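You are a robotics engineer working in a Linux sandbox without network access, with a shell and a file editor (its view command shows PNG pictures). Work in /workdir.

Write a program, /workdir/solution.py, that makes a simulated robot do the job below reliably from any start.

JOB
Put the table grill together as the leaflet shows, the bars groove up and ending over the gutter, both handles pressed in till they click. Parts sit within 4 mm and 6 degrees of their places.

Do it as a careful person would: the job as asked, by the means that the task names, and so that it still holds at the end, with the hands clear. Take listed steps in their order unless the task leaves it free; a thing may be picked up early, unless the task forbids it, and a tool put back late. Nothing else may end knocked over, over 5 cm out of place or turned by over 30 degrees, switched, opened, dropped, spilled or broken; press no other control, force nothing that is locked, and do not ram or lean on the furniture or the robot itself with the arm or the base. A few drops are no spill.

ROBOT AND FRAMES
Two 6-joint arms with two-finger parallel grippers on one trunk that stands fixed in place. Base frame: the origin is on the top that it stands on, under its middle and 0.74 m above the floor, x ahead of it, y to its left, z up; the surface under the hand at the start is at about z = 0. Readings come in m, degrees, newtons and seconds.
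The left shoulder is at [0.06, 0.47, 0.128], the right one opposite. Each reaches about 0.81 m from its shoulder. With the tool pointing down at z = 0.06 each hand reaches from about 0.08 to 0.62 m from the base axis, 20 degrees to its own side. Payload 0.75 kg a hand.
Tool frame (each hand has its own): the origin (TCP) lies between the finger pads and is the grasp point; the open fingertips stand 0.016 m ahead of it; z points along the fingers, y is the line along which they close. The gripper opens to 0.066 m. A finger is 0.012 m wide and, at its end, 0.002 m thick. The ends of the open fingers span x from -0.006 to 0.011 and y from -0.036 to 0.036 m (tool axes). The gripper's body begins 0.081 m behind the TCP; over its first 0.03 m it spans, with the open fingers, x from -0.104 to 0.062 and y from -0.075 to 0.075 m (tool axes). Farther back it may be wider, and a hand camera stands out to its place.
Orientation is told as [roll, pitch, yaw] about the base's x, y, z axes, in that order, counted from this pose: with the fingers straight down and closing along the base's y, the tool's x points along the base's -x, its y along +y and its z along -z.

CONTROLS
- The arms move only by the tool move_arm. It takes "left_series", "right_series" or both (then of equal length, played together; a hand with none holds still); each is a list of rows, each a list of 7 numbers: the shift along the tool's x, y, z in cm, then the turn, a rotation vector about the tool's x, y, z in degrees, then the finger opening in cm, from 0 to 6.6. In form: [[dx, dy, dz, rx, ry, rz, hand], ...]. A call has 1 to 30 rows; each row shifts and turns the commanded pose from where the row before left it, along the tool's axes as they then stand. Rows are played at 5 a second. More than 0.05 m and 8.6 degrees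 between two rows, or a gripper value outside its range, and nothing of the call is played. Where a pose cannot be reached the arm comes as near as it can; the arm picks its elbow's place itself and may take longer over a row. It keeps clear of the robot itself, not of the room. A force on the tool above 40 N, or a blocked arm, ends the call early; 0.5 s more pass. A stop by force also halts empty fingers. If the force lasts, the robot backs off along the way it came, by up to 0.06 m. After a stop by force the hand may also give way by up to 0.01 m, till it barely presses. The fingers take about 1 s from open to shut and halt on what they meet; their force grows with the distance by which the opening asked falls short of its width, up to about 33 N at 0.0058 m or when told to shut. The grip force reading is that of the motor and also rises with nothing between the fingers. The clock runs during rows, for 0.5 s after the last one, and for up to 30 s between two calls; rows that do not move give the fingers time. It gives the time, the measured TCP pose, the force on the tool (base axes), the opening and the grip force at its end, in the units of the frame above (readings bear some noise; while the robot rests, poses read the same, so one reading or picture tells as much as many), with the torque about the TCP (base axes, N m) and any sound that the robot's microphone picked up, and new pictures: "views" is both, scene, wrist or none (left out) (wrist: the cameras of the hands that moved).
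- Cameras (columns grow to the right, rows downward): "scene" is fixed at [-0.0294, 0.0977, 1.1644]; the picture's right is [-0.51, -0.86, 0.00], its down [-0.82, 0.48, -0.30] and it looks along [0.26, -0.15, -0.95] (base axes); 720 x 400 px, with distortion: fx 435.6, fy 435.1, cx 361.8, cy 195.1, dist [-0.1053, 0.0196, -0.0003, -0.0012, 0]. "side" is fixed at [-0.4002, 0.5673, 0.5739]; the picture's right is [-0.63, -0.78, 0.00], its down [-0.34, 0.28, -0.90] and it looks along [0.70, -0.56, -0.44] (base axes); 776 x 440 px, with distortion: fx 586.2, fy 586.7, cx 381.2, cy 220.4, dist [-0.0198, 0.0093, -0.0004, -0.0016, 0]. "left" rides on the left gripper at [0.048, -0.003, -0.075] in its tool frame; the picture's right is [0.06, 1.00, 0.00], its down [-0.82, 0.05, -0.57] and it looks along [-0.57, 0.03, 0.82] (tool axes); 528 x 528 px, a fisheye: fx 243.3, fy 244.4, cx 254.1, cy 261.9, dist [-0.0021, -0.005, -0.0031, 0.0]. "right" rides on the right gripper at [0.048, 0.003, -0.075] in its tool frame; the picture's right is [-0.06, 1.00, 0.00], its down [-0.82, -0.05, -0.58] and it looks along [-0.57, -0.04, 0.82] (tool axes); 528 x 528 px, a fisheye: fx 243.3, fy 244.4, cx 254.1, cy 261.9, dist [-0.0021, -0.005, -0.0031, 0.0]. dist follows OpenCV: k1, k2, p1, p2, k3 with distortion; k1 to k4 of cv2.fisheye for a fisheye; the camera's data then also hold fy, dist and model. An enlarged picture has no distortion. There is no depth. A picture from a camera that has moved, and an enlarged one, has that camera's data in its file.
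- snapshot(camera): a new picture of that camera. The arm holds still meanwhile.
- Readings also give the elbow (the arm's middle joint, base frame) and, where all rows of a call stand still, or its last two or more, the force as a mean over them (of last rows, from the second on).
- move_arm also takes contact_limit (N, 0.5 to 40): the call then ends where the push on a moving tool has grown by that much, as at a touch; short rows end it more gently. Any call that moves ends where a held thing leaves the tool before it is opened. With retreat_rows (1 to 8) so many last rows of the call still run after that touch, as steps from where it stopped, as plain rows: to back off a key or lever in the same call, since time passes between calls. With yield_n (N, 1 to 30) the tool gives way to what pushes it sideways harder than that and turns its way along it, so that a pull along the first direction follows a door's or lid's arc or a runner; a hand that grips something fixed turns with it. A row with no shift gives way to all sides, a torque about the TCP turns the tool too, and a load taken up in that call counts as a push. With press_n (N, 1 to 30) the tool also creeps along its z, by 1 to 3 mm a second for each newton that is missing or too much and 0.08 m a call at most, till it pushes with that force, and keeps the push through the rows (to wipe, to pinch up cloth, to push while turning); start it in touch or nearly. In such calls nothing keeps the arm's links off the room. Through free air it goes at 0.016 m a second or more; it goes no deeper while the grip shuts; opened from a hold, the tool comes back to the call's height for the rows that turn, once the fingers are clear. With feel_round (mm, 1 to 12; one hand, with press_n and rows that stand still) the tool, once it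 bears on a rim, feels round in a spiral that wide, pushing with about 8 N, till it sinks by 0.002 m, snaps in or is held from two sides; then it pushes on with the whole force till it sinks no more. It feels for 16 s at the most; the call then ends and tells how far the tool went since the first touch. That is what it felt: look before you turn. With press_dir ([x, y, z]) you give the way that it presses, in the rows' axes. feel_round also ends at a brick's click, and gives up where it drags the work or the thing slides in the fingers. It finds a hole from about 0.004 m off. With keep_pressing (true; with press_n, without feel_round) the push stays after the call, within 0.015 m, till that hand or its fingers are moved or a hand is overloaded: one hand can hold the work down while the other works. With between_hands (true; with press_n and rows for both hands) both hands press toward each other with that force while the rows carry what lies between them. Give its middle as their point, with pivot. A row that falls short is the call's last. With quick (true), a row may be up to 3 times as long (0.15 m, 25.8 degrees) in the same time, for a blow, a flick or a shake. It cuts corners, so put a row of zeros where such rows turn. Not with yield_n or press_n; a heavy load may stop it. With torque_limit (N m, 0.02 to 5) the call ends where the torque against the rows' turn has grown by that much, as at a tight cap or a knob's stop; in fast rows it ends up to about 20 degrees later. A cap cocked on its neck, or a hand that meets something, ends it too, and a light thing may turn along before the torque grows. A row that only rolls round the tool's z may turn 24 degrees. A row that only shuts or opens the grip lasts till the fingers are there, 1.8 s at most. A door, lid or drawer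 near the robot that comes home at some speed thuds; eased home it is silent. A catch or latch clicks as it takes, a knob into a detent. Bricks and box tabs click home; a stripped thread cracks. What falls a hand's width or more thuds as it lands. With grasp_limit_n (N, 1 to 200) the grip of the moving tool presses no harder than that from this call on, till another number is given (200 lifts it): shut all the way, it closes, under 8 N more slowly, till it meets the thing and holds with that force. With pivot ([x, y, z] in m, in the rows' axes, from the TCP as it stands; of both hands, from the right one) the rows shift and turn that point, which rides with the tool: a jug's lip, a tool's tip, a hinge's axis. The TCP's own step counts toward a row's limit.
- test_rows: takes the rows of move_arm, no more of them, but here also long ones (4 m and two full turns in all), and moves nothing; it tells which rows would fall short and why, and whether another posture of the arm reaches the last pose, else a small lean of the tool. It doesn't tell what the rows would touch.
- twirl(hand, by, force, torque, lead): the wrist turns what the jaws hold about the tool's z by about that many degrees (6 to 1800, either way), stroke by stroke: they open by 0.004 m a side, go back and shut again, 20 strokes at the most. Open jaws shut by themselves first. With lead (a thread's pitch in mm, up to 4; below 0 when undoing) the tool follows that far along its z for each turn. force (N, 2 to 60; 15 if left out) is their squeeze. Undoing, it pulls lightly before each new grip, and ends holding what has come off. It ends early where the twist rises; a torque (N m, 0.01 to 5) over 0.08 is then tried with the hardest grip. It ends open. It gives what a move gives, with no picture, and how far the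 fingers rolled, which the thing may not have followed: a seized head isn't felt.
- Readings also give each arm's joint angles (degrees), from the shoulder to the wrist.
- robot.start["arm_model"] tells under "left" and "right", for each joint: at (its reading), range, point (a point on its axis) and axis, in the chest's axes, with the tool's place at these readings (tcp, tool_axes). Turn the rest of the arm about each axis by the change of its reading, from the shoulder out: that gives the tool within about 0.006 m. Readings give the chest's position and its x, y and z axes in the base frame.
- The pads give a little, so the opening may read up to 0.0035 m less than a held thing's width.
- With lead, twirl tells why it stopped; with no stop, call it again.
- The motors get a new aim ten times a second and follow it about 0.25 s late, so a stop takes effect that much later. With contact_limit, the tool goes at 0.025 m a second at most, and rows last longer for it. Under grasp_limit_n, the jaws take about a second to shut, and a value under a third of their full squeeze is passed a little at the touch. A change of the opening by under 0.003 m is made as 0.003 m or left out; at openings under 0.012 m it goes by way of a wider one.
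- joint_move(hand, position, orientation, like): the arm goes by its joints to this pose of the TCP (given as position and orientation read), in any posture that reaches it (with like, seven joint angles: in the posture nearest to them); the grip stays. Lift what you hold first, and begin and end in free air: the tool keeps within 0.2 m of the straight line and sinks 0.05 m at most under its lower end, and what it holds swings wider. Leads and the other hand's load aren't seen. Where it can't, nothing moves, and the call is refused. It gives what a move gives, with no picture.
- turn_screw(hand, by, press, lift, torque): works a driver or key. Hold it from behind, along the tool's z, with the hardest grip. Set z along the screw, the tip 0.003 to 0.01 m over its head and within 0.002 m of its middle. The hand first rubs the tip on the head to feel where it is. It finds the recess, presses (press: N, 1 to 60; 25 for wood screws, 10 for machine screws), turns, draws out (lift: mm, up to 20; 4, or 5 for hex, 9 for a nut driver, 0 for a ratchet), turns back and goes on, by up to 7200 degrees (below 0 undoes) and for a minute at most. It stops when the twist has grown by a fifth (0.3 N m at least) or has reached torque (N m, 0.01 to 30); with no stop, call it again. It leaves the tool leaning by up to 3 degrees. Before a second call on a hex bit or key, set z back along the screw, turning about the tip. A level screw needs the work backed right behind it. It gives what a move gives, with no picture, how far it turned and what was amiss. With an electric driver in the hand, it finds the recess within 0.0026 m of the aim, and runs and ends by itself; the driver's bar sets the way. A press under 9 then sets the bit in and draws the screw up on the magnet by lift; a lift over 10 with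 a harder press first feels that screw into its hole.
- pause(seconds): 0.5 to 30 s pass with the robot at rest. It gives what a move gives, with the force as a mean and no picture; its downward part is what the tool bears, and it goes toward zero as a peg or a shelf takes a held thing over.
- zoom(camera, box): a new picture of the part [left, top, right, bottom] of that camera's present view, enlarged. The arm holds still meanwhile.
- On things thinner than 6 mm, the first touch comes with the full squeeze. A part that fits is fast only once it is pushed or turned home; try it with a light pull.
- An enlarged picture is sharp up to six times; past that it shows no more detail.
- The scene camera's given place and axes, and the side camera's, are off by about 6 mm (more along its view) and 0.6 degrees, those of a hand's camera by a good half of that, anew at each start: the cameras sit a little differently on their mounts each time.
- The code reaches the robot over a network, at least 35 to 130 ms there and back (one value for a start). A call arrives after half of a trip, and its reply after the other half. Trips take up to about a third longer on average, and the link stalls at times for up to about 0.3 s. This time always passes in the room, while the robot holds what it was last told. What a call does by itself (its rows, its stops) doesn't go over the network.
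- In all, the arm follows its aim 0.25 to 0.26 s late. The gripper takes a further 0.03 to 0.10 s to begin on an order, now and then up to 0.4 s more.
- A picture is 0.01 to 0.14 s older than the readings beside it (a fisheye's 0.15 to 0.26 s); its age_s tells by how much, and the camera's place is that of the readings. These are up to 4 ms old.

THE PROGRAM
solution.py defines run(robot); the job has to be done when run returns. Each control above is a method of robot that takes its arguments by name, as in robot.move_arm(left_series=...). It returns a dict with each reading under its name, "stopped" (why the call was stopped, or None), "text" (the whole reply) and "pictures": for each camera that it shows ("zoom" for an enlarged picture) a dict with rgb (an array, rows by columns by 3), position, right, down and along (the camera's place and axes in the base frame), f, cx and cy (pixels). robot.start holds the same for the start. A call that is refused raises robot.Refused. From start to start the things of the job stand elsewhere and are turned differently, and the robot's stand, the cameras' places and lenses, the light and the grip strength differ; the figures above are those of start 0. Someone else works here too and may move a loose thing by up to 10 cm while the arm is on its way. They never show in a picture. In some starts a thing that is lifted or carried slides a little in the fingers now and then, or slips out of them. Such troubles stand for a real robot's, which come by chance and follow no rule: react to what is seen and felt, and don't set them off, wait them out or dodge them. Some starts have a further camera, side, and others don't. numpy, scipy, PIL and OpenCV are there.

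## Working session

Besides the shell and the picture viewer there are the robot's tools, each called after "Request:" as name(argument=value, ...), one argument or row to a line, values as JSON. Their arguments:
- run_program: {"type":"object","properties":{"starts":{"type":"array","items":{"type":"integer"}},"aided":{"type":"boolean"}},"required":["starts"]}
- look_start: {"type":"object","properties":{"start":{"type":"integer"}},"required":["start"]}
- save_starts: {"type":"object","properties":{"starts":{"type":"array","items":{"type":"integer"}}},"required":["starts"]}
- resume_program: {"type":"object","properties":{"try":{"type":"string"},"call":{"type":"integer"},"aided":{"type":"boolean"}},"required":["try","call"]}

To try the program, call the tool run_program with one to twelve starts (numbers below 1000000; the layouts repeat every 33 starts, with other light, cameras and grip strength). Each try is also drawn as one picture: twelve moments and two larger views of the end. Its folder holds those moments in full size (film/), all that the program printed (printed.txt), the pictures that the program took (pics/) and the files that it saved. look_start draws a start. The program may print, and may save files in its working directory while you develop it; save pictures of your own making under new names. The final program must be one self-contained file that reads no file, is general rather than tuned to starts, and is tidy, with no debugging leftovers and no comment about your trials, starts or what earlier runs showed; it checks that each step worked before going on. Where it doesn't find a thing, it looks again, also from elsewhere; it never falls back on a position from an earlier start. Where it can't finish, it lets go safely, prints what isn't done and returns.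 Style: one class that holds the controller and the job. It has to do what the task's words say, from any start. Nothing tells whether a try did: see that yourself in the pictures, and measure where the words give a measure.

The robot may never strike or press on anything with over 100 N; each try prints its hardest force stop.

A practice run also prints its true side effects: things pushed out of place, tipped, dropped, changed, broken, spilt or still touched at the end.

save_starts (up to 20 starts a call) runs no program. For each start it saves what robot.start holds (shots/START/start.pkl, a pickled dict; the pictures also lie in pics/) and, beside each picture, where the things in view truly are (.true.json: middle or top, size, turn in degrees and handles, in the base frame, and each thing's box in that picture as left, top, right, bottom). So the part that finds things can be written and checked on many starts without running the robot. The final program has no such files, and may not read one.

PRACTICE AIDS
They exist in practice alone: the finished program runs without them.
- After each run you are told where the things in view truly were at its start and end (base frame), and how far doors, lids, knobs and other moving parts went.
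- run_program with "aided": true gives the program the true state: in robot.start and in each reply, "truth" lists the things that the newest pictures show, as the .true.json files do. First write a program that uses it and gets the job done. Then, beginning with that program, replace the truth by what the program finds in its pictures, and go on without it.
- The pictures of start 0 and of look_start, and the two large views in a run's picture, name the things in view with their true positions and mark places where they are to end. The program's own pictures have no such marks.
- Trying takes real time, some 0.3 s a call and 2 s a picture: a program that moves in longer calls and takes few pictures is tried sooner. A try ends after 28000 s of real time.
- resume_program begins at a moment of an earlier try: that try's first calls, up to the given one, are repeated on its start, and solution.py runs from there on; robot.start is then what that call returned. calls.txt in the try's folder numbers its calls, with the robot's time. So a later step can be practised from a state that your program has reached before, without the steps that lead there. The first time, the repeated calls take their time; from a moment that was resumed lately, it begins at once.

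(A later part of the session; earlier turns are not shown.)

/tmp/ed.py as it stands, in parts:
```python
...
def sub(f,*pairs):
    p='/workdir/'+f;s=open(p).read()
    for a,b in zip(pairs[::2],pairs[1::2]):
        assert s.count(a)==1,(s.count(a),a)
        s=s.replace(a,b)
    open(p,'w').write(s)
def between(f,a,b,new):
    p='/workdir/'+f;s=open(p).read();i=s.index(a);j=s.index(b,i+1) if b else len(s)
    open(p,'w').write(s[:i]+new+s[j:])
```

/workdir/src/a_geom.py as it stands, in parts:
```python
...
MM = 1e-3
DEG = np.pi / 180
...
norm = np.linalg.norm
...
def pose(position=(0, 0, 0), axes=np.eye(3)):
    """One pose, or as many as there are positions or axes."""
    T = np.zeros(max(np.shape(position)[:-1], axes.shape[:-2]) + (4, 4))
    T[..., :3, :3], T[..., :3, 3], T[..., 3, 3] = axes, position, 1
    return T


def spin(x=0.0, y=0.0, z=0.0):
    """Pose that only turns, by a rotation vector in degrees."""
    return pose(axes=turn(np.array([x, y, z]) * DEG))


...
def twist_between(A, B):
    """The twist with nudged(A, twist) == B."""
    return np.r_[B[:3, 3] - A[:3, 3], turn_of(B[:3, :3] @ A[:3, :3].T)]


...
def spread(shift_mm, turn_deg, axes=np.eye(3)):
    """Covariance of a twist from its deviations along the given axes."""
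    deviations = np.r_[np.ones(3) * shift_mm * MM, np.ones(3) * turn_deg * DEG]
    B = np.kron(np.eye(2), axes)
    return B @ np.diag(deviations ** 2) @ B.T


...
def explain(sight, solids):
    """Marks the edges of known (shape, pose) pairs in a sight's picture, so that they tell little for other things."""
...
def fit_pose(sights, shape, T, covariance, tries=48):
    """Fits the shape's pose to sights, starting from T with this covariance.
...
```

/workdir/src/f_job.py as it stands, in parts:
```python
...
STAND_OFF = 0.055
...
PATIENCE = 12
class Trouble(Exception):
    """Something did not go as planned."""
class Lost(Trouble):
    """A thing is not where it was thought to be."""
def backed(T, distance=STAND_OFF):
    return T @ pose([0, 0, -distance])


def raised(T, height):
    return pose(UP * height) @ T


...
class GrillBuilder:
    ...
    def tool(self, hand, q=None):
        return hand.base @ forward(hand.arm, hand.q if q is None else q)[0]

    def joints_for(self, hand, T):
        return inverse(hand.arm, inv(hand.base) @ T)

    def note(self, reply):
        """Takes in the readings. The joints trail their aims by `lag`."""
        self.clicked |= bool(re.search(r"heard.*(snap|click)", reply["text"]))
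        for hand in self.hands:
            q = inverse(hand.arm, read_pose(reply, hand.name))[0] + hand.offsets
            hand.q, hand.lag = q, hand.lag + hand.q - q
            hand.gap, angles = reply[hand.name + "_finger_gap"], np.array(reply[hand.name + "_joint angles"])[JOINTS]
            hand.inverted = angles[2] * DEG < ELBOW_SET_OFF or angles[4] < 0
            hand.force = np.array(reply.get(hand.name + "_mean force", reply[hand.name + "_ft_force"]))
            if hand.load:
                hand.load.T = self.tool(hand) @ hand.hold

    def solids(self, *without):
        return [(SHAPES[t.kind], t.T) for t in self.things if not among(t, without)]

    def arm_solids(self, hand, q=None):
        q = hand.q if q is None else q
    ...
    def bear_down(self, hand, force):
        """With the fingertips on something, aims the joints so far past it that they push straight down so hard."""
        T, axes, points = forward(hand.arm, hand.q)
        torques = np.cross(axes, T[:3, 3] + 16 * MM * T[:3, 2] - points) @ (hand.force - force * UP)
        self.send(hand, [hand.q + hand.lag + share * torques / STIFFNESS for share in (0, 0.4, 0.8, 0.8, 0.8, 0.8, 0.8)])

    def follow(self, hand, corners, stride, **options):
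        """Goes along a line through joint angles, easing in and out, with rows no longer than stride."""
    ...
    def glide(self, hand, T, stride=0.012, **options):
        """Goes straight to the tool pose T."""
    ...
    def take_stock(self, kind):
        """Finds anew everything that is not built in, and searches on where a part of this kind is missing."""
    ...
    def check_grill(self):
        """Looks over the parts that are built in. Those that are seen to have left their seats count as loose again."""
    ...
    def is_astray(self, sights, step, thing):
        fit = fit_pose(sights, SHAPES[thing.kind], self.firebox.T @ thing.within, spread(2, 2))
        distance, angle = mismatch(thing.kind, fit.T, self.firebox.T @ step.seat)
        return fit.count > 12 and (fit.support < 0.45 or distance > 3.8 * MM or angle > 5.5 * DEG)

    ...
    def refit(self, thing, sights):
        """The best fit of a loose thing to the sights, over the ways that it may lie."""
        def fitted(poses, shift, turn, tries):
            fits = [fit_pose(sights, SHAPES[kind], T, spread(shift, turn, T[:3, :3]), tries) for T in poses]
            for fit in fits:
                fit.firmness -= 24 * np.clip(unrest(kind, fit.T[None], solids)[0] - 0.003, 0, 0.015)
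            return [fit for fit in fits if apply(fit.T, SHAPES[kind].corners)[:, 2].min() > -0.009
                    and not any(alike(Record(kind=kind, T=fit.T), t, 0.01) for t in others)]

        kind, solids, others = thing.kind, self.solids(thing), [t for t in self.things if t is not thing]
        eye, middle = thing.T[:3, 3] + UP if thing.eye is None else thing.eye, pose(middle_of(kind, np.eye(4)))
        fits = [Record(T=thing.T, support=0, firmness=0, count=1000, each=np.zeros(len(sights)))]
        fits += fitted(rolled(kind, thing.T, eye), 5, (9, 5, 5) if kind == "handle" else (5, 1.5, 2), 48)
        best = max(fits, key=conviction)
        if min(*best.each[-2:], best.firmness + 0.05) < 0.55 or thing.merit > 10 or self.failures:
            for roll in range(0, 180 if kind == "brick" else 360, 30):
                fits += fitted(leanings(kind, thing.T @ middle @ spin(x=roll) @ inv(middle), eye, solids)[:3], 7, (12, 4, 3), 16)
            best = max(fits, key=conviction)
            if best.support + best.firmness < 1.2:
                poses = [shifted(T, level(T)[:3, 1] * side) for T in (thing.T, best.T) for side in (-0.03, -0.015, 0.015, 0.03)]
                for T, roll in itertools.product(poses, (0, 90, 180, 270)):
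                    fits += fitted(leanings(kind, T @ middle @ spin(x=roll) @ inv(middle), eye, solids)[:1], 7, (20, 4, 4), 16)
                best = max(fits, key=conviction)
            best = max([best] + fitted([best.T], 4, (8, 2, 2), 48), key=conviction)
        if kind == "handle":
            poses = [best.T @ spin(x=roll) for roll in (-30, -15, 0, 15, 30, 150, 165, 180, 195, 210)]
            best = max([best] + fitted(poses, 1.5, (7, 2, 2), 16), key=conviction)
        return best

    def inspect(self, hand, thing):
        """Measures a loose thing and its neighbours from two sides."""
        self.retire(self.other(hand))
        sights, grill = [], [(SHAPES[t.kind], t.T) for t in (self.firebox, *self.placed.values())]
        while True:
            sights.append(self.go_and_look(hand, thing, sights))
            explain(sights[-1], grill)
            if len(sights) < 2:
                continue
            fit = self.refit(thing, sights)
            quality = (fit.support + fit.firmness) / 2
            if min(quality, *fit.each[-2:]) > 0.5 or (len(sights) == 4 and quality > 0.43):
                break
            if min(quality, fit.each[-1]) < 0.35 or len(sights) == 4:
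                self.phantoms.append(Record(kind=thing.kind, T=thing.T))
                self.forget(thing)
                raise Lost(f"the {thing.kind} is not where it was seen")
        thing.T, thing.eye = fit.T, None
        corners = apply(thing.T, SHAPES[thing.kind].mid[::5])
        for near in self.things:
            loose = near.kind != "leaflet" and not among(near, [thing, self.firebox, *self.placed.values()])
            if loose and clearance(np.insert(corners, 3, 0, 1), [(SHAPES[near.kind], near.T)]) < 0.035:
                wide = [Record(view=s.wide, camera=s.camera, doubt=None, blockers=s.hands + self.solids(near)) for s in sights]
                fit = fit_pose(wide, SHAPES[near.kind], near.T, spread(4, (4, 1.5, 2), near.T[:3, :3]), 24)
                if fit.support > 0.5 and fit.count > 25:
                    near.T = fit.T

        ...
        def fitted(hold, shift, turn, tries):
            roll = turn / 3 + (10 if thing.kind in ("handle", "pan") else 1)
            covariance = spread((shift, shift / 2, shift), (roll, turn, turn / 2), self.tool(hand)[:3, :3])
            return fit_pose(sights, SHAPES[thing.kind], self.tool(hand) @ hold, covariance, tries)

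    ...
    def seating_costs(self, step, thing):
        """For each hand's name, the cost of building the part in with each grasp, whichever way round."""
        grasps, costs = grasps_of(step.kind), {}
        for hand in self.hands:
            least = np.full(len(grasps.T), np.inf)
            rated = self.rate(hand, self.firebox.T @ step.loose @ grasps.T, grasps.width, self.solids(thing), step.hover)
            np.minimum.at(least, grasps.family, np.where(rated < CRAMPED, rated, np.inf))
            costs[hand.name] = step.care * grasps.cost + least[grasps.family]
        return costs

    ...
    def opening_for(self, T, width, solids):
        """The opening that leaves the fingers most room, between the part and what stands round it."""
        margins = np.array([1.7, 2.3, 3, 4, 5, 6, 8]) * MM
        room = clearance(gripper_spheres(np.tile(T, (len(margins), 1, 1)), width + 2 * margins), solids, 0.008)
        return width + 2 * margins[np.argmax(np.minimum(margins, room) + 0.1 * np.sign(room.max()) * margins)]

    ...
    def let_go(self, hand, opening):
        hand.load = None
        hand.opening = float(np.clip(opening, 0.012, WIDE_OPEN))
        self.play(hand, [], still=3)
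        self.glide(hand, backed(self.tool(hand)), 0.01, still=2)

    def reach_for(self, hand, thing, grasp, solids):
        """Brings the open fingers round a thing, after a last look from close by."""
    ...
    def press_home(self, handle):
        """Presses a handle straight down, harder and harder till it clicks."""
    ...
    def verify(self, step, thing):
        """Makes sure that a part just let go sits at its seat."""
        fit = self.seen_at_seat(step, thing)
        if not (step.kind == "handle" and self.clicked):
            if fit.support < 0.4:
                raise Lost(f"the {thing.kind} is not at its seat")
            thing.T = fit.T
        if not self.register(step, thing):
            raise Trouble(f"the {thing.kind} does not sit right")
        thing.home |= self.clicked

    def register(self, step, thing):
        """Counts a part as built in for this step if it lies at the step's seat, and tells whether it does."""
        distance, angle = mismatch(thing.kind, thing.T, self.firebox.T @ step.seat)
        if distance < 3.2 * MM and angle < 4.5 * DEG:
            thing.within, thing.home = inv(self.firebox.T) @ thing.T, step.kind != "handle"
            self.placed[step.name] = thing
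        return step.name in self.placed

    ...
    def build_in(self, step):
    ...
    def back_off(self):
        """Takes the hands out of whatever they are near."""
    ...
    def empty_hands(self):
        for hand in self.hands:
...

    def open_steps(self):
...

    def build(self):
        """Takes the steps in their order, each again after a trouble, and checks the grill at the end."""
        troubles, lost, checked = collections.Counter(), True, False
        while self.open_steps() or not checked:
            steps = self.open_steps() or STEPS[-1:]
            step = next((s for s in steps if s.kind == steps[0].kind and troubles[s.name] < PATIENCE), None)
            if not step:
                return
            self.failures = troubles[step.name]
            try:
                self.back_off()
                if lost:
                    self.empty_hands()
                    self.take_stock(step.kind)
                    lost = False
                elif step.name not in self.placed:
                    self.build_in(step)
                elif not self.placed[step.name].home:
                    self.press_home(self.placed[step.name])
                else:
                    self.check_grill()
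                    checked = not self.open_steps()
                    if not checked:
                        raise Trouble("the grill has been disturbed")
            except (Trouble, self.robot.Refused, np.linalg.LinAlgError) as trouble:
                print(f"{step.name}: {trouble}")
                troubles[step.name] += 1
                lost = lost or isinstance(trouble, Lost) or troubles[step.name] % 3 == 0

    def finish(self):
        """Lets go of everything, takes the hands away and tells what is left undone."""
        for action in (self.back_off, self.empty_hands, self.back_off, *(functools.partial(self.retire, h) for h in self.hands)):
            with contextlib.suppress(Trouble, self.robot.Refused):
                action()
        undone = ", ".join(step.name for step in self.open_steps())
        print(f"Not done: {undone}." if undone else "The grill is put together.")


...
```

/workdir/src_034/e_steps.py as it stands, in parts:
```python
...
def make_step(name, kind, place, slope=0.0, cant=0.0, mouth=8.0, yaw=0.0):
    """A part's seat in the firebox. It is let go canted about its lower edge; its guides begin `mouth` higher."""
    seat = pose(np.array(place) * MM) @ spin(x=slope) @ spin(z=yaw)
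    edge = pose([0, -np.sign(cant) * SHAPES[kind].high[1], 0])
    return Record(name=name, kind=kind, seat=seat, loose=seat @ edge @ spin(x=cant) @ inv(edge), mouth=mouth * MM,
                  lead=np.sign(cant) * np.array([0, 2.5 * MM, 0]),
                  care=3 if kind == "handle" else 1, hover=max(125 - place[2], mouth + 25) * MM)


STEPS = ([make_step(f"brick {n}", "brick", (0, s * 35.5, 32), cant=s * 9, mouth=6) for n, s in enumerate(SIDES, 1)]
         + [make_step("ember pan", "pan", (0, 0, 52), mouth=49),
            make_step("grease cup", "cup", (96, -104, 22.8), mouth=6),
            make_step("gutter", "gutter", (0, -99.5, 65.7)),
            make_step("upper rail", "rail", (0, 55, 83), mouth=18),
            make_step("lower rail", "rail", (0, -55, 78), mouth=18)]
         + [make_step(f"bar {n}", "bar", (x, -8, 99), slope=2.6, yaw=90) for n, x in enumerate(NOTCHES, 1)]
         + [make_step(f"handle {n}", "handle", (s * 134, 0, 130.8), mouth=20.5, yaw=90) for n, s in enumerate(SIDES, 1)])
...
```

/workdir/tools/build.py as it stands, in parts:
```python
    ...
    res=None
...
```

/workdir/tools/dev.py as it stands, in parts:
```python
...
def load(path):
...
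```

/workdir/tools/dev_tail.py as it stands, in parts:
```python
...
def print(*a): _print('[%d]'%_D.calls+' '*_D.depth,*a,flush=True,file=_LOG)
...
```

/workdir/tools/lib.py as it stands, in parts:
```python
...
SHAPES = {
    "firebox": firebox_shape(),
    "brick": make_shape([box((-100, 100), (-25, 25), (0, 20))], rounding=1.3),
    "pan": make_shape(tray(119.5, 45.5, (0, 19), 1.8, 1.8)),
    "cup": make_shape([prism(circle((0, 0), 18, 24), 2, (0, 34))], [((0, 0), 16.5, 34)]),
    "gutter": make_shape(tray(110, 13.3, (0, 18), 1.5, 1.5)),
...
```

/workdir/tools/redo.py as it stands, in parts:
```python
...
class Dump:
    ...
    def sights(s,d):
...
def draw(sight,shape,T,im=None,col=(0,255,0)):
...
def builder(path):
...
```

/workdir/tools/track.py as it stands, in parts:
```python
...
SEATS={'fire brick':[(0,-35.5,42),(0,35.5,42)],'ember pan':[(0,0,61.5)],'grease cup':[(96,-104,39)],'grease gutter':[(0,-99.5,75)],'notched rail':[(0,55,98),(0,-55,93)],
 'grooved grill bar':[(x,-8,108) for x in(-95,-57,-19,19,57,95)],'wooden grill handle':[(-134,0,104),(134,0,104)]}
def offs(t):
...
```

```bash
cd /workdir && grep -h "fit seen_at_seat" runs/034_start{0,3,6,10,11,14,16,17,19}/dev.txt runs/032_*/dev.txt | sed -E 's/.*seen_at_seat\/([a-z]+) n=2 sup ([0-9.]+)\/.* firm ([-0-9.]+) cnt ([0-9]+).*/\1 \2 \3 \4/' | python3 -c "
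import sys,collections
d=collections.defaultdict(list)
for l in sys.stdin:
    k,s,f,n=l.split();d[k].append((float(f),float(s),int(n)))
for k,v in d.items(): print(k,len(v),sorted(v)[:7])
"; for s in 6 16 19 0 3 10 14 17; do python3 tools/sumrun.py 034_start$s 2>/dev/null | grep -v "^ .*\] [LR][0-9]* s-*[0-9] *\[" | sed -E 's/\[[-0-9. ]+\] \[[-0-9. ]+\]//' | cut -c1-190 | awk -v s="034_start$s" '/^==/{p=($2==s)} p'; done
```

```text
brick 32 [(0.73, 0.94, 100), (0.77, 0.93, 101), (0.81, 0.92, 115), (0.82, 0.96, 75), (0.83, 0.93, 109), (0.84, 0.88, 94), (0.84, 0.93, 102)]
pan 13 [(0.69, 0.73, 322), (0.7, 0.73, 304), (0.72, 0.76, 278), (0.73, 0.75, 253), (0.73, 0.81, 233), (0.74, 0.77, 258), (0.75, 0.76, 221)]
cup 13 [(0.62, 0.7, 57), (0.64, 0.73, 53), (0.65, 0.72, 57), (0.67, 0.75, 63), (0.7, 0.82, 36), (0.75, 0.8, 57), (0.78, 0.81, 62)]
gutter 13 [(0.46, 0.79, 161), (0.6, 0.7, 219), (0.64, 0.88, 150), (0.69, 0.74, 153), (0.69, 0.84, 161), (0.7, 0.73, 244), (0.7, 0.76, 185)]
rail 25 [(0.69, 0.83, 134), (0.73, 0.79, 177), (0.74, 0.79, 175), (0.74, 0.81, 137), (0.76, 0.81, 172), (0.76, 0.85, 163), (0.77, 0.82, 155)]
bar 73 [(0.6, 0.8, 307), (0.62, 0.8, 286), (0.64, 0.81, 263), (0.65, 0.68, 299), (0.67, 0.75, 284), (0.68, 0.71, 302), (0.68, 0.73, 284)]
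handle 48 [(0.52, 0.65, 91), (0.56, 0.73, 88), (0.62, 0.69, 107), (0.62, 0.74, 102), (0.64, 0.7, 139), (0.64, 0.72, 81), (0.65, 0.7, 134)]
== 034_start6
 calibrate[49] STOCK t=106
 brick 1[106] (han:0.53 han:0.53 bar:0.37 n=20) R13 HO s-0   t=232
 brick 2[206] R14 HO HO 
     !![166] the brick has shifted in the fingers  install HO s0   t=435
 lower rail[397] L0 
     !![375] the rail has shifted in the fingers  install s0   t=764
 bar 1[462] L2 s4 s4 s4 s4 s4 s1   t=856
 bar 5[696] L4 < (left hand): the held thing left the tool> 
     !![585] the bar has slipped out of the fingers  pick glide _2    send STOCK (bar:0.59! han:0.53 han:0.50 n=19) L4 < (left hand): the held thing left the tool> 
     !![629] the bar has slipped out of the fingers  pick glide _2    send STOCK (bar:0.60! han:0.54 han:0.49 n=19) L4 s0   t=1287
 bar 6[783] L3 < (left hand): the held thing left the tool> 
     !![714] the bar has slipped out of the fingers  install travel _2    send STOCK (bar:0.71! han:0.54 han:0.49 n=19) L6 s5 s0   t=1462
 handle 2[902] PRESS s-0 <heard: snap> R13 HO s1   t=1662
 END sim 1[924] PRESS s0 <heard: snap> sim 1717 real 2066
== 034_start16
 calibrate[50] STOCK t=114
 brick 1[86] (han:0.55 han:0.45 bar:0.45 n=20) R3 s-1   t=182
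 brick 2[161] R6 s1 
     !![127] the brick does not sit right  verify L16 s-1   t=323
 grease cup[236] R2 s5 s-0   t=447
 handle 1[627] R13 HO s1   t=1139
 handle 2[762] PRESS s-0 <heard: snap> 
     !![654] the handle is not where it was seen  inspect STOCK 
     strays 2s [('1.25'  ([445.4 -78.2 67.7])) ('1.17'  ([357.7 203.5 44.4])) ('1.07'  ([433.9 -68.2 112.3])) ('1.07'  ([432.1 -66.8 113.1]))] truth [( ([ 466. -106. 7.]) 85)] (han:1.25! n=1
     !![728] the handle has shifted in the fingers  install s1   t=1414
 bar 6[859] PRESS s-0 <heard: snap> STOCK 
     strays 3s [('1.79'  ([ 343.8 -100.2 99. ])) ('1.64'  ([ 348.1 -101.6 90.4])) ('1.58'  ([358.8 -25.4 77.8])) ('1.56'  ([348.7 -23.4 101.7]))] truth [( ([346. -98. 108.]) 3)] (bar:1.79! n
 END sim 1[868]  sim 1658 real 2004
== 034_start19
 calibrate[52] STOCK t=126
 brick 1[160] (han:0.52 bar:0.44 n=20) R13 HO HO s2 
     !![123] the brick does not sit right  verify L16 s-0   t=353
 brick 2[211] R19 HO s-0   t=458
 ember pan[286] 
     !![220] the pan is not where it was seen  inspect STOCK (pan:0.85! han:0.52 bar:0.44 n=20) R2 s0   t=627
 bar 2[510] L3 
     !![488] the bar has shifted in the fingers  install s1   t=1032
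 handle 1[713] R12 HO s1   t=1385
 handle 2[804] PRESS s0 <heard: snap> L20 HO HO s1   t=1557
 END sim 1[823] PRESS s-1 <heard: snap> sim 1605 real 1963
== 034_start0
 calibrate[51] STOCK t=119
 brick 1[82] (bar:0.42 n=20) R2 s-0   t=166
 gutter[236] R0 s6 s-1   t=425
 lower rail[380] L4 HO s3 s3 s3 s3 s-1 
     !![346] the rail does not sit right  verify R0 s0   t=673
 handle 1[643] L12 L12 HO s1   t=1107
 handle 2[717] PRESS s0 <heard: snap> R11 HO s1   t=1230
 END sim 1[737] PRESS s0 <heard: snap> sim 1283 real 1607
== 034_start3
 calibrate[52] STOCK t=115
 brick 1[83] (han:0.53 han:0.53 bar:0.36 n=20) R3 s-0   t=164
 grease cup[215] R18 PD L3 s0 L3 s0   t=414
 handle 1[582] L13 HO s1   t=1071
 handle 2[654] PRESS s-0 <heard: snap> L11 HO s1   t=1203
 END sim 1[676] PRESS s-0 <heard: snap> sim 1255 real 1567
== 034_start10
 calibrate[50] STOCK t=111
 brick 1[96] (bar:0.41 n=20) R13 HO s0   t=197
 brick 2[153] R14 HO s-0   t=314
 gutter[270] R0 s6 s0   t=513
 handle 1[615] L14 HO s0   t=1092
 handle 2[690] PRESS s0 <heard: snap> R13 HO s0   t=1231
 END sim 1[708] PRESS s0 <heard: snap> sim 1278 real 1607
== 034_start14
 calibrate[55] STOCK t=125
 brick 1[96] (han:0.54 bar:0.45 n=20) R4 s2 s-1   t=196
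 brick 2[162] R4 s3 s3 s3 s3 s3 s-1   t=310
 grease cup[246] R2 s5 s-0   t=457
 bar 6[586] L11 HO s0   t=1057
 handle 2[689] PRESS s0 <heard: snap> R1 s0   t=1230
 END sim 1[712] PRESS s-0 <heard: snap> sim 1290 real 1588
== 034_start17
 calibrate[53] STOCK t=122
 brick 1[85] (han:0.54 han:0.49 bar:0.39 n=20) R4 s0   t=176
 handle 2[655] PRESS s0 <heard: snap> R13 
     !![591] the hand is held back 0.  4.6 5.5  0.9 -0.4  0.5 lag -0.4  1.1  0.6  0.3  0.3 -0.1 F -7.6 -6.3 14.9 q  60.9  15.6 123.3 -71.5  25. R12 HO s1   t=1185
 END sim 1[675] PRESS s0 <heard: snap> sim 1234 real 1497
```

```bash
cd /workdir && grep -h "verify .* off seat" runs/034_start{0,3,6,10,11,14,16,17,19}/dev.txt runs/032_*/dev.txt runs/030_*/dev.txt | python3 -c "
import sys,collections,re,numpy as np
np.set_printoptions(precision=1,suppress=True)
d=collections.defaultdict(list)
for l in sys.stdin:
    k=l.split(' off seat')[0].split()[-1];v=[float(x) for x in re.findall(r'-?\d+\.\d*',l.split('off seat')[1])];d[k].append(v)
for k,v in d.items():
    v=np.array(v);print(k,len(v),'mean',v.mean(0),'sd',v.std(0),'max',np.sort(np.linalg.norm(v[:,:3],axis=1))[-5:])
"
cat > /tmp/t_bias.py <<'E'
import sys,pickle,numpy as np,collections
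sys.path.insert(0,'/workdir/tools')
from track import *
acc=collections.defaultdict(list)
import glob
for run in sorted(glob.glob('/workdir/runs/03[024]_start*')):
    try: d=pickle.load(open(f'{run}/dump.pkl','rb'))[0]
    except Exception: continue
    t=[x['truth'] for x in d if x['truth']][-1];o=offs(t)
    if len(o)<15: continue
    # refine the frame by the handles (x,y) , rails (y) and bars (x)
    h0,h1=o['handle0'],o['handle1'];a=(h1[1]-h0[1])/268;sh=(h0+h1)[:2]/2
    for k,v in o.items():
        name=[n for n in SEATS if n.endswith(k[:-1])][0];s=SEATS[name][int(k[-1])]
        acc[k[:-1]].append(v[:2]-sh-a*np.array([-s[1],s[0]]))
    acc['shift'].append(sh)
for k,v in acc.items(): v=np.array(v);print(k,len(v),np.median(v,0),v.std(0),np.sort(np.linalg.norm(v,axis=1))[-5:])
E
python3 /tmp/t_bias.py
```

```text
brick 41 mean [-0.   0.  -0.5 -0.1 -0.  -0. ] sd [0.8 0.6 0.3 0.9 0.2 0.1] max [1.5 1.6 1.6 1.7 1.8]
pan 18 mean [ 0.   0.5  0.4  0.  -0.1 -0. ] sd [1.  0.7 0.4 0.5 0.2 0.2] max [1.6 1.6 1.8 1.9 2.3]
cup 18 mean [-0.2  0.1 -0.   0.3  0.1  0.1] sd [0.5 0.7 0.6 0.6 0.6 0.4] max [1.4 1.5 1.5 1.5 1.6]
gutter 18 mean [-0.5  0.5 -0.7  0.2  0.2 -0.1] sd [0.7 0.7 0.3 0.8 0.2 0.2] max [1.6 1.9 2.1 2.4 2.5]
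rail 33 mean [0.1 0.1 0.2 0.2 0.  0. ] sd [0.7 0.5 0.4 0.7 0.2 0.1] max [1.3 1.4 1.5 1.6 1.6]
bar 97 mean [-0.1 -0.2  0.5 -0.   0.3 -0.1] sd [0.5 0.9 0.5 0.1 0.9 0.3] max [2.3 2.3 2.3 2.3 2.5]
handle 32 mean [-0.1 -0.   1.2  0.1  0.1  0.1] sd [0.4 0.3 0.3 0.2 0.4 0.2] max [1.7 1.8 1.8 1.9 2.2]
brick 32 [0.3 0.3] [1.  0.8] [1.7 1.8 1.8 1.8 1.9]
pan 16 [-0.   0.3] [1.  0.9] [1.6 1.8 2.  2.2 2.2]
cup 16 [-0.4  0.3] [0.4 0.7] [1.1 1.2 1.4 1.4 1.8]
gutter 16 [-0.7  0.4] [0.8 0.8] [1.5 1.7 1.9 2.4 3.5]
rail 32 [-0.2  0. ] [0.8 0.5] [1.2 1.3 1.4 1.4 2.1]
bar 96 [-0.2 -0.9] [0.7 1.7] [ 3.1  3.4  3.6  4.3 13.3]
handle 32 [0. 0.] [0.2 0. ] [0.3 0.3 0.3 0.3 0.3]
shift 16 [ 0.2 -0.1] [0.4 0.4] [0.7 0.7 0.7 0.8 0.9]
```

```bash
cd /workdir && grep -h "fit refit" runs/034_start{0,3,6,10,11,14,16,17,19}/dev.txt runs/032_*/dev.txt | sed -E 's/.*refit\/([a-z]+) n=([0-9]) sup ([0-9.]+)\/.* firm ([-0-9.]+) cnt ([0-9]+).*truth-fit (\[[^]]*\]).*/\1 \3 \4 \5 \6/' | python3 -c "
import sys,collections,re,numpy as np
d=collections.defaultdict(list)
for l in sys.stdin:
    p=l.split()
    try: e=np.linalg.norm([float(x) for x in re.findall(r'-?\d+\.\d*',l.split('[')[1])])
    except Exception: continue
    if float(p[1])>.5 and e<30: d[p[0]].append((float(p[2]),float(p[1]),round(float(e))))
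for k,v in d.items(): print(k,len(v),sorted(v)[:8])
"; grep -n "def conviction" -A6 src/*.py; grep -n "def alike" -A8 src/*.py
```

```text
brick 38 [(0.56, 0.74, 5), (0.66, 0.85, 2), (0.67, 0.73, 3), (0.67, 0.76, 5), (0.67, 0.79, 4), (0.68, 0.84, 6), (0.69, 0.77, 3), (0.74, 0.75, 5)]
pan 19 [(0.66, 0.7, 1), (0.66, 0.7, 4), (0.69, 0.74, 3), (0.69, 0.74, 7), (0.69, 0.75, 2), (0.7, 0.74, 6), (0.71, 0.72, 3), (0.72, 0.72, 3)]
cup 18 [(0.54, 0.6, 11), (0.58, 0.71, 10), (0.62, 0.7, 5), (0.63, 0.67, 6), (0.63, 0.7, 6), (0.63, 0.71, 4), (0.64, 0.72, 4), (0.64, 0.72, 7)]
gutter 16 [(0.56, 0.65, 5), (0.6, 0.76, 2), (0.62, 0.72, 5), (0.65, 0.7, 3), (0.66, 0.79, 6), (0.67, 0.67, 6), (0.67, 0.69, 3), (0.67, 0.73, 3)]
rail 41 [(0.34, 0.63, 24), (0.35, 0.59, 29), (0.4, 0.6, 20), (0.48, 0.59, 27), (0.48, 0.68, 17), (0.5, 0.77, 23), (0.51, 0.71, 28), (0.68, 0.76, 10)]
bar 78 [(0.53, 0.68, 2), (0.63, 0.64, 4), (0.66, 0.68, 4), (0.66, 0.7, 3), (0.67, 0.66, 10), (0.67, 0.68, 3), (0.67, 0.69, 10), (0.68, 0.69, 2)]
handle 31 [(0.51, 0.68, 7), (0.52, 0.66, 7), (0.54, 0.61, 3), (0.54, 0.65, 6), (0.55, 0.63, 8), (0.55, 0.7, 4), (0.56, 0.6, 3), (0.56, 0.66, 5)]
src/d_find.py:176:def conviction(fit):
src/d_find.py-177-    """How far a fit stands out from what chance edges would give."""
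src/d_find.py-178-    return ((fit.support + fit.firmness) / 2 - 0.3) * fit.count
src/d_find.py-179-
src/d_find.py-180-
src/d_find.py-181-def resting_spread(kind, T):
src/d_find.py-182-    """How far a guessed pose may be off."""
src/d_find.py:285:def alike(one, other, distance=0.014):
src/d_find.py-286-    """Whether two finds stand for the same thing at the same place."""
src/d_find.py-287-    return (one.kind == other.kind and norm(middle_of(one.kind, one.T) - middle_of(one.kind, other.T)) < distance
src/d_find.py-288-            and (one.kind == "cup" or abs(one.T[:3, 0] @ other.T[:3, 0]) > 0.95))
src/d_find.py-289-
src/d_find.py-290-
src/d_find.py-291-def unrest(kind, poses, solids):
src/d_find.py-292-    """For poses of a part: by how much one of its ends floats over what should bear it, or sinks into it."""
src/d_find.py-293-    spheres = shape_spheres(SHAPES[kind], poses)
```

```bash
cd /workdir && cat > /tmp/e5.py <<'E'
import sys;sys.path.insert(0,'/workdir/tools')
from ed import *
f='src/f_job.py'
sub(f,'''        return fit.count > 12 and (fit.support < 0.45 or distance > 3.8 * MM or angle > 5.5 * DEG)''',
'''        return fit.count > 12 and (min(fit.support, fit.firmness) < 0.42 or distance > 3.3 * MM or angle > 5 * DEG)''',
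'''        if kind == "handle":
            poses = [best.T @ spin(x=roll) for roll''','''        if best.firmness < 0.55:
            poses = [best.T @ pose([x * MM, 0, 0]) for x in (-32, -24, -16, -8, 8, 16, 24, 32)]
            best = max([best] + fitted(poses, 3, 2, 16), key=conviction)
        if kind == "handle":
            poses = [best.T @ spin(x=roll) for roll''',
'''            if min(quality, *fit.each[-2:]) > 0.5 or (len(sights) == 4 and quality > 0.43):''',
'''            if min(quality, fit.firmness + 0.05, *fit.each[-2:]) > 0.5 or (len(sights) == 4 and fit.firmness > 0.4):''',
'''            costs[hand.name] = step.care * grasps.cost + least[grasps.family]''',
'''            costs[hand.name] = step.care * (grasps.cost + least[grasps.family])''',
'''        return width + 2 * margins[np.argmax(np.minimum(margins, room) + 0.1 * np.sign(room.max()) * margins)]''',
'''        return width + 2 * margins[np.argmax(np.minimum(margins, room) + np.where(room > 1.5 * MM, 0.1, -0.5) * margins)]''',
'''        self.glide(hand, backed(self.tool(hand)), 0.01, still=2)

''','''        self.withdraw(hand)

    def withdraw(self, hand):
        """Draws the hand back or up, whichever touches least."""
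        T = self.tool(hand)
        ends = np.array([backed(T), raised(backed(T, 0.03), 0.03), raised(T, STAND_OFF)])
        q, slack = self.joints_for(hand, T + np.array([0.1, 0.2, 0.35, 0.5, 0.75, 1])[:, None, None, None] * (ends - T))
        ways = np.concatenate([q[:, slack[-1] > -2 * DEG], np.linspace(hand.q, [hand.q - [0, 0.1, 0, 0, 0, 0]], 7)[1:]], 1)
        rooms = self.rooms(hand, ways)
        lost = np.maximum(np.minimum(self.rooms(hand, hand.q), 0.003) - rooms, 0).sum(-1)
        merit = (np.minimum(rooms.min(-1), 0.02) - 10 * lost).sum(0) - 0.001 * np.arange(ways.shape[1])
        self.follow(hand, ways[:, merit.argmax()], 0.01, still=2)

''',
'''                T = self.tool(hand)
                q, slack = self.joints_for(hand, np.array([raised(T, 0.05), backed(T), raised(backed(T, 0.03), 0.03)]))
                q = np.vstack([q[slack > -2 * DEG], hand.q - [0, 0.1, 0, 0, 0, 0]])
                room = self.rooms(hand, np.linspace(hand.q, q, 5)[1:]).min(-1).sum(0)
                self.follow(hand, [q[room.argmax()]], 0.008)
''','''                self.withdraw(hand)
''',
'''            if fit.support < 0.4:
                raise Lost(f"the {thing.kind} is not at its seat")
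            thing.T = fit.T
''','''            if fit.support < 0.4:
                raise Lost(f"the {thing.kind} is not at its seat")
            if fit.firmness < 0.42:
                raise Trouble(f"the {thing.kind} is not clearly seen at its seat")
            thing.T = fit.T
''',
'''if distance < 3.2 * MM and angle < 4.5 * DEG:''','''if distance < 3 * MM and angle < 4.5 * DEG:''')
between(f,'''    def build(self):''','''    def finish(self):''','''    def build(self):
        """Takes the steps in their order, each again after a trouble. Checks the grill between kinds and at the end."""
        troubles, lost, checked_for = collections.Counter(), True, STEPS[0].kind
        while self.open_steps() or checked_for:
            steps = self.open_steps() or STEPS[-1:]
            step = next((s for s in steps if s.kind == steps[0].kind and troubles[s.name] < PATIENCE), None)
            if not step:
                return
            self.failures, coming = troubles[step.name], self.open_steps() and step.kind
            try:
                self.back_off()
                if lost:
                    self.empty_hands()
                    self.take_stock(step.kind)
                    lost = False
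                elif checked_for != coming:
                    count = len(self.placed)
                    self.check_grill()
                    if len(self.placed) < count:
                        raise Trouble("the grill has been disturbed")
                    checked_for = coming
                elif step.name not in self.placed:
                    self.build_in(step)
                else:
                    self.press_home(self.placed[step.name])
            except (Trouble, self.robot.Refused, np.linalg.LinAlgError) as trouble:
                print(f"{step.name}: {trouble}")
                troubles[step.name] += 1
                lost = lost or isinstance(trouble, Lost) or troubles[step.name] % 3 == 0

''')
sub('src/e_steps.py','care=3 if kind == "handle" else 1,','care={"handle": 3, "bar": 2}.get(kind, 1),','(x, -8, 99)','(x, -7, 99)')
E
cat tools/ed.py; python3 /tmp/e5.py && python3 tools/build.py && cat tools/mock.py
```

```text
import sys
def sub(f,*pairs):
    p='/workdir/'+f;s=open(p).read()
    for a,b in zip(pairs[::2],pairs[1::2]):
        assert s.count(a)==1,(s.count(a),a)
        s=s.replace(a,b)
    open(p,'w').write(s)
def between(f,a,b,new):
    p='/workdir/'+f;s=open(p).read();i=s.index(a);j=s.index(b,i+1) if b else len(s)
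    open(p,'w').write(s[:i]+new+s[j:])
"""Kinematic mock: real planner, perfect perception."""
import sys,time,traceback;sys.path.insert(0,'/workdir/tools')
import lib
from layouts import *
np.set_printoptions(precision=3,suppress=True,linewidth=200)
def fake_fit(sights,shape,T,cov,tries=0):
    return Record(T=T,information=np.eye(6)*1e7,support=.8,each=np.full(len(sights),.8),count=100,firmness=.8)
class Mock(GrillBuilder):
    def play(s,hand,path,still=0,**kw):
        s.calls+=1;s.rows+=len(path)+still
        if len(path): hand.q=np.array(path[-1])
        hand.gap=hand.opening or s.w;hand.force=np.zeros(3)
        if hand.load: hand.load.T=s.tool(hand)@hand.hold
        if kw.get('press_n'): s.clicked=True
        return dict(text='click')
    def bear_down(s,h,f): s.clicked=True
    def refit(s,thing,sights): return fake_fit(sights,0,thing.T,0)
    def close_on(s,hand,thing,width): s.w=width;super().close_on(hand,thing,width)
    def look(s,hand,subject,closely=True):
        s.pics+=1;x=s.sight(hand,hand.lens,hand.q,subject);x.anchored,x.wide,x.hand=True,hand.lens,hand;return x
    def hand_over(s,g,r): s.ev.append('%s>%.0f'%(g.name[0],r.cost));return super().hand_over(g,r)
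    def put_down(s,h,step=None): s.ev.append('down');return super().put_down(h,step)
def setup(n):
    start,tr=layout(n)
    b=Mock(Record(start=start));b.calls=b.rows=b.pics=0;b.ev=[]
    th=things_of(tr)
    for t in th:
        t.T=shifted(t.T,-UP*min(apply(t.T,SHAPES[t.kind].corners)[:,2].min(),0))
    th.append(Record(kind='leaflet',T=pose([max(.62,max(apply(t.T,SHAPES[t.kind].corners)[:,0].max() for t in th if abs(t.T[1,3])<.24)+.02),0,0])))
    for t in th: t.eye,t.merit=None,0
    b.things=th;b.firebox=next(t for t in th if t.kind=='firebox');b.firebox.T=level(b.firebox.T);lib.fit_pose=fake_fit
    for h in b.hands: h.force=np.zeros(3);b.retire(h,True)
    return b
def one(n):
    t0=time.time();b=setup(n);out=[]
    b.calibrate()
    for st in STEPS:
        b.ev=[];t1=time.time()
        try:
            b.back_off();b.build_in(st)
            if st.kind=='handle': b.back_off();b.press_home(b.placed[st.name])
        except Trouble as e:
            b.ev.append('FAIL %s @%s'%(e,[f.name for f in traceback.extract_tb(sys.exc_info()[2])][2:]))
            for h in b.hands:
                if h.load: b.things=[t for t in b.things if t is not h.load];h.load=None
                h.q=b.joints_for(h,pose([.33,.5*h.side,.3],DOWN_AXES))[0]
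        if b.ev or time.time()-t1>15: out.append('%s %s%s'%(st.name[0]+st.name[-1] if st.kind in('bar','brick','handle') else st.kind,' '.join(b.ev),' %.0fs'%(time.time()-t1) if time.time()-t1>15 else ''))
    return '%d: %.0fs calls %d rows %d | '%(n,time.time()-t0,b.calls,b.rows)+'; '.join(out)
if __name__=='__main__':
    from multiprocessing import Pool
    with Pool(2) as p:
        for o in p.imap(one,[int(a) for a in sys.argv[1:]]): print(o,flush=True)
```

```bash
cd /workdir && python3 - <<'E'
import sys;sys.path.insert(0,'/workdir/tools')
from ed import *
sub('src/f_job.py','troubles[step.name], self.open_steps() and step.kind','troubles[step.name], step.kind if self.open_steps() else None')
sub('tools/mock.py','    def bear_down(','    def check_grill(s): pass\n    def bear_down(',"b.ev=[]\n    th","b.ev=[];lib.explain=lambda *a:0\n    th")
E
python3 tools/build.py; cat > /tmp/t_len.py <<'E'
import sys;sys.path.insert(0,'/workdir/tools')
from redo import *
D=Dump('034_start11');B=builder('/workdir/runs/034_start11/state_0675.pkl')
d=[d for d in D.fits if d['who']=='is_astray'][4];S=D.sights(d);t=B.placed['bar 4'];B.failures=0;t.merit=0
r=B.refit(t,S);print(t.T[:3,:3].T@twist_between(t.T,r.T)[:3]*1000,r.support,r.firmness)
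E
OMP_NUM_THREADS=1 python3 /tmp/t_len.py; time OMP_NUM_THREADS=1 timeout 560 python3 tools/mock.py 0 1 2 3 4 5 6 7 8 9 10 11
```

```text
[-28.3  13.1  17.4] 0.7509979545738819 0.6846723598928288
0: 23s calls 439 rows 3967 | rail l>7; h1 l>10; h2 r>10
1: 29s calls 460 rows 4355 | cup down; gutter down; h2 l>7
2: 21s calls 444 rows 4035 | gutter r>10; rail l>10; h1 l>10; h2 l>10
3: 31s calls 422 rows 3713 | cup down; h2 l>6
4: 25s calls 427 rows 3866 | b6 l>15; h2 l>10
5: 30s calls 478 rows 4451 | b4 l>15; b5 down; b6 down; h1 r>7; h2 l>6
6: 25s calls 458 rows 4201 | b1 r>12; b2 r>13; h1 r>6; h2 l>7
7: 23s calls 450 rows 4184 | b1 r>12; b2 r>12; pan r>11; h2 r>6
8: 22s calls 439 rows 3891 | b6 l>10; h1 l>8; h2 r>7
9: 29s calls 462 rows 4213 | cup down; gutter down; h1 l>6; h2 l>10
10: 24s calls 443 rows 3976 | b1 r>12; b2 r>12; h1 l>10; h2 r>9
11: 27s calls 474 rows 4453 | b5 l>33 r>25; b6 l>10; h1 r>10; h2 l>6
real	2m48.608s
user	4m48.612s
sys	0m14.567s
```

```bash
cd /workdir && cat > /tmp/t_len.py <<'E'
import sys;sys.path.insert(0,'/workdir/tools')
from redo import *
D=Dump('034_start11');B=builder('/workdir/runs/034_start11/state_0675.pkl')
d=[d for d in D.fits if d['who']=='is_astray'][4];S=D.sights(d);t=B.placed.pop('bar 4');B.failures=0;t.merit=0
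f=lambda r:print(t.T[:3,:3].T@twist_between(t.T,r.T)[:3]*1000,'%.2f %.2f %d'%(r.support,r.firmness,r.count))
for x in(0,-8,-16,-24): f(fit_pose(S,SHAPES['bar'],t.T@pose([x*MM,0,0]),spread(3,2),16))
print(twist_between(t.T,d['T'])*1000)
for s in S: explain(s,[(SHAPES[x.kind],x.T) for x in (B.firebox,*B.placed.values())])
for x in(0,-8,-16,-24): f(fit_pose(S,SHAPES['bar'],t.T@pose([x*MM,0,0]),spread(3,2),16))
r=B.refit(t,S);f(r)
ims=[draw(s,SHAPES['bar'],t.T@pose([-.014,0,0])) for s in S]
cv2.imwrite('/tmp/len1.jpg',np.hstack(ims)[...,::-1])
E
OMP_NUM_THREADS=1 python3 /tmp/t_len.py
```

```text
[-0.3  0.4 -0.4] 0.74 0.25 146
[-8.3  0.5 -0.5] 0.75 0.29 142
[-16.4   0.6  -0.4] 0.74 0.57 151
[-21.2   0.8  -0.3] 0.76 0.45 146
[ 0.  -0.7  0.  -0.   0.  -4.7]
[-0.1  0.5 -0.7] 0.71 0.25 146
[-8.   0.6 -0.7] 0.72 0.32 146
[-16.3   0.7  -0.6] 0.71 0.40 151
[-21.1   0.8  -0.6] 0.73 0.26 147
[-2.1 -1.5  3.5] 0.70 0.58 108
```

View /tmp/len1.jpg

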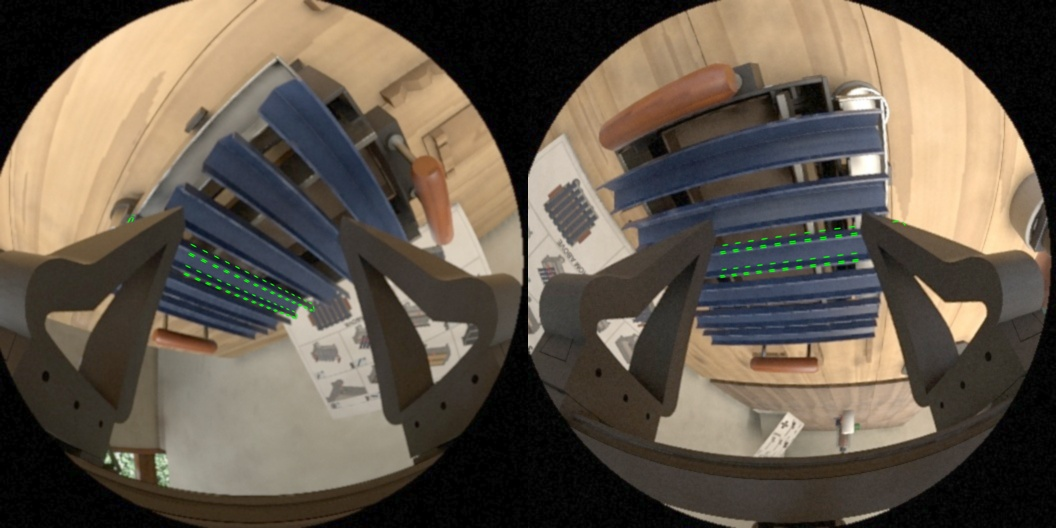

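```bash
cd /workdir; cat > /tmp/sc5.py <<'E'
def SCRIPT(b):
    for h in b.hands: h.inverted=False
    try: b.build()
    finally: b.finish()
E
python3 tools/build.py dev v=2 resume=runs/034_start11/state_0553.pkl script=/tmp/sc5.py
```

```text
(no output)
```

Request:
resume_program(
  try="034_start11",
  call=553,
  aided=true,
)

```text
start 11: the program ran to its end; ended at 1699 s after 292 calls; force stops 0; side effects: none; picture: runs/035_start11/film.png
truly, at the start (base frame, m): grill firebox middle [0.344, -0.038, 0.051], turned -92.0 degrees; fire brick middle [0.292, -0.243, 0.01], turned 0.0 degrees; fire brick middle [0.235, -0.328, 0.01], turned -5.0 degrees; ember pan middle [0.323, -0.488, 0.01], turned -143.0 degrees; grease cup middle [0.498, -0.244, 0.017], turned -169.0 degrees; grease gutter middle [0.636, -0.309, 0.009], turned -176.0 degrees; notched rail middle [0.46, 0.25, 0.02], turned -90.0 degrees; notched rail middle [0.541, 0.257, 0.015], turned -95.0 degrees; grooved grill bar middle [0.315, 0.345, 0.019], turned -90.0 degrees; grooved grill bar middle [0.331, 0.437, 0.009], turned 72.0 degrees; grooved grill bar middle [0.315, 0.269, 0.019], turned -90.0 degrees; grooved grill bar middle [0.315, 0.231, 0.019], turned -90.0 degrees; grooved grill bar middle [0.315, 0.193, 0.019], turned -90.0 degrees; grooved grill bar middle [0.315, 0.155, 0.019], turned -90.0 degrees; wooden grill handle middle [0.53, 0.07, 0.007], turned -94.0 degrees; wooden grill handle middle [0.51, -0.164, 0.007], turned -103.0 degrees
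truly, at the end (base frame, m): grill firebox middle [0.344, -0.037, 0.051], turned -92.0 degrees; fire brick middle [0.401, -0.04, 0.042], turned 88.0 degrees; fire brick middle [0.331, -0.036, 0.042], turned -92.0 degrees; ember pan middle [0.366, -0.038, 0.062], turned 88.0 degrees; grease cup middle [0.259, -0.13, 0.039], turned 175.0 degrees; grease gutter middle [0.268, -0.034, 0.075], turned -92.0 degrees; notched rail middle [0.312, -0.035, 0.093], turned -92.0 degrees; notched rail middle [0.422, -0.04, 0.098], turned -92.0 degrees; grooved grill bar middle [0.359, 0.02, 0.108], turned 87.0 degrees; grooved grill bar middle [0.361, 0.058, 0.108], turned -93.0 degrees; grooved grill bar middle [0.354, -0.094, 0.108], turned 87.0 degrees; grooved grill bar middle [0.359, -0.056, 0.108], turned -93.0 degrees; grooved grill bar middle [0.358, -0.018, 0.108], turned 87.0 degrees; grooved grill bar middle [0.355, -0.132, 0.108], turned 87.0 degrees; wooden grill handle middle [0.361, -0.172, 0.104], turned -92.0 degrees; wooden grill handle middle [0.371, 0.096, 0.104], turned -92.0 degrees
```

```bash
cd /workdir; python3 tools/sumrun.py 035 2>/dev/null | cut -c1-220; grep -n "is_astray\|refit\|check_grill\|TROUBLE" runs/035_start11/dev.txt | cut -c1-190 | head -40
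```

```text
== 035_start11
 bar 4[634] STOCK (han:0.54! han:0.48 bar:0.41 n=21) R8 s1  [ 0.7 0.6 -0.4] [-0.2 -2.3 -0.5] t=1224
 handle 1[700] R11 HO s1  [-0.1 0.1 1.4] [0.2 0. 0.1] t=1355
 handle 2[824] PRESS s-0 <heard: snap> 
     !![724] the handle is not where it was seen  inspect STOCK (han:0.54! bar:0.41 n=20) L17 HO s0  [-0.3 1. 0.5] [ 0. -0.2 0. ] t=1641
 END sim 1[845] PRESS s1 <heard: snap> sim 1699 real 2233
2:[575]  check_grill 
4:[583] check_grill 
6:[594] check_grill 
8:[605]    fit refit/bar n=2 sup 0.80/0.81/0.77 firm 0.77 cnt 246 d [-2.1  0.   0. ] [-0. -0. -0.] truth-fit [ 0.8 -1.5  0.6]  others [0.8, 0.8, 0.8, 0.77, 0.75, 0.75]
18:[634] check_grill 
20:[648]    fit refit/handle n=2 sup 0.71/0.72/0.69 firm 0.60 cnt 153 d [-0. -0.  0.] [-0.  0.  0.] truth-fit [ 0.2 -2.1 -0.2]  others [0.71, 0.71, 0.71, 0.58, 0.57, 0.55]
43:[724]    fit refit/handle n=4 sup 0.40/0.47/0.31/0.39/0.46 firm 0.35 cnt 134 d [ 0.2 -0.9  0.7] [-1.6 -1.5 -0.5] truth-fit [-70.9 158.3  13.6]  others [0.41, 0.41, 0.41, 0.41, 0.4, 0.4]
44:[724]  TROUBLE the handle is not where it was seen  ['inspect']
47:[745]  check_grill 
50:[771]    fit refit/handle n=2 sup 0.73/0.70/0.75 firm 0.66 cnt 167 d [ 0.  0. -0.] [-0.1  0.1 -0. ] truth-fit [ 1.  -2.2 -0. ]  others [0.73, 0.72, 0.72, 0.72, 0.71, 0.67]
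71:[837] check_grill 
```

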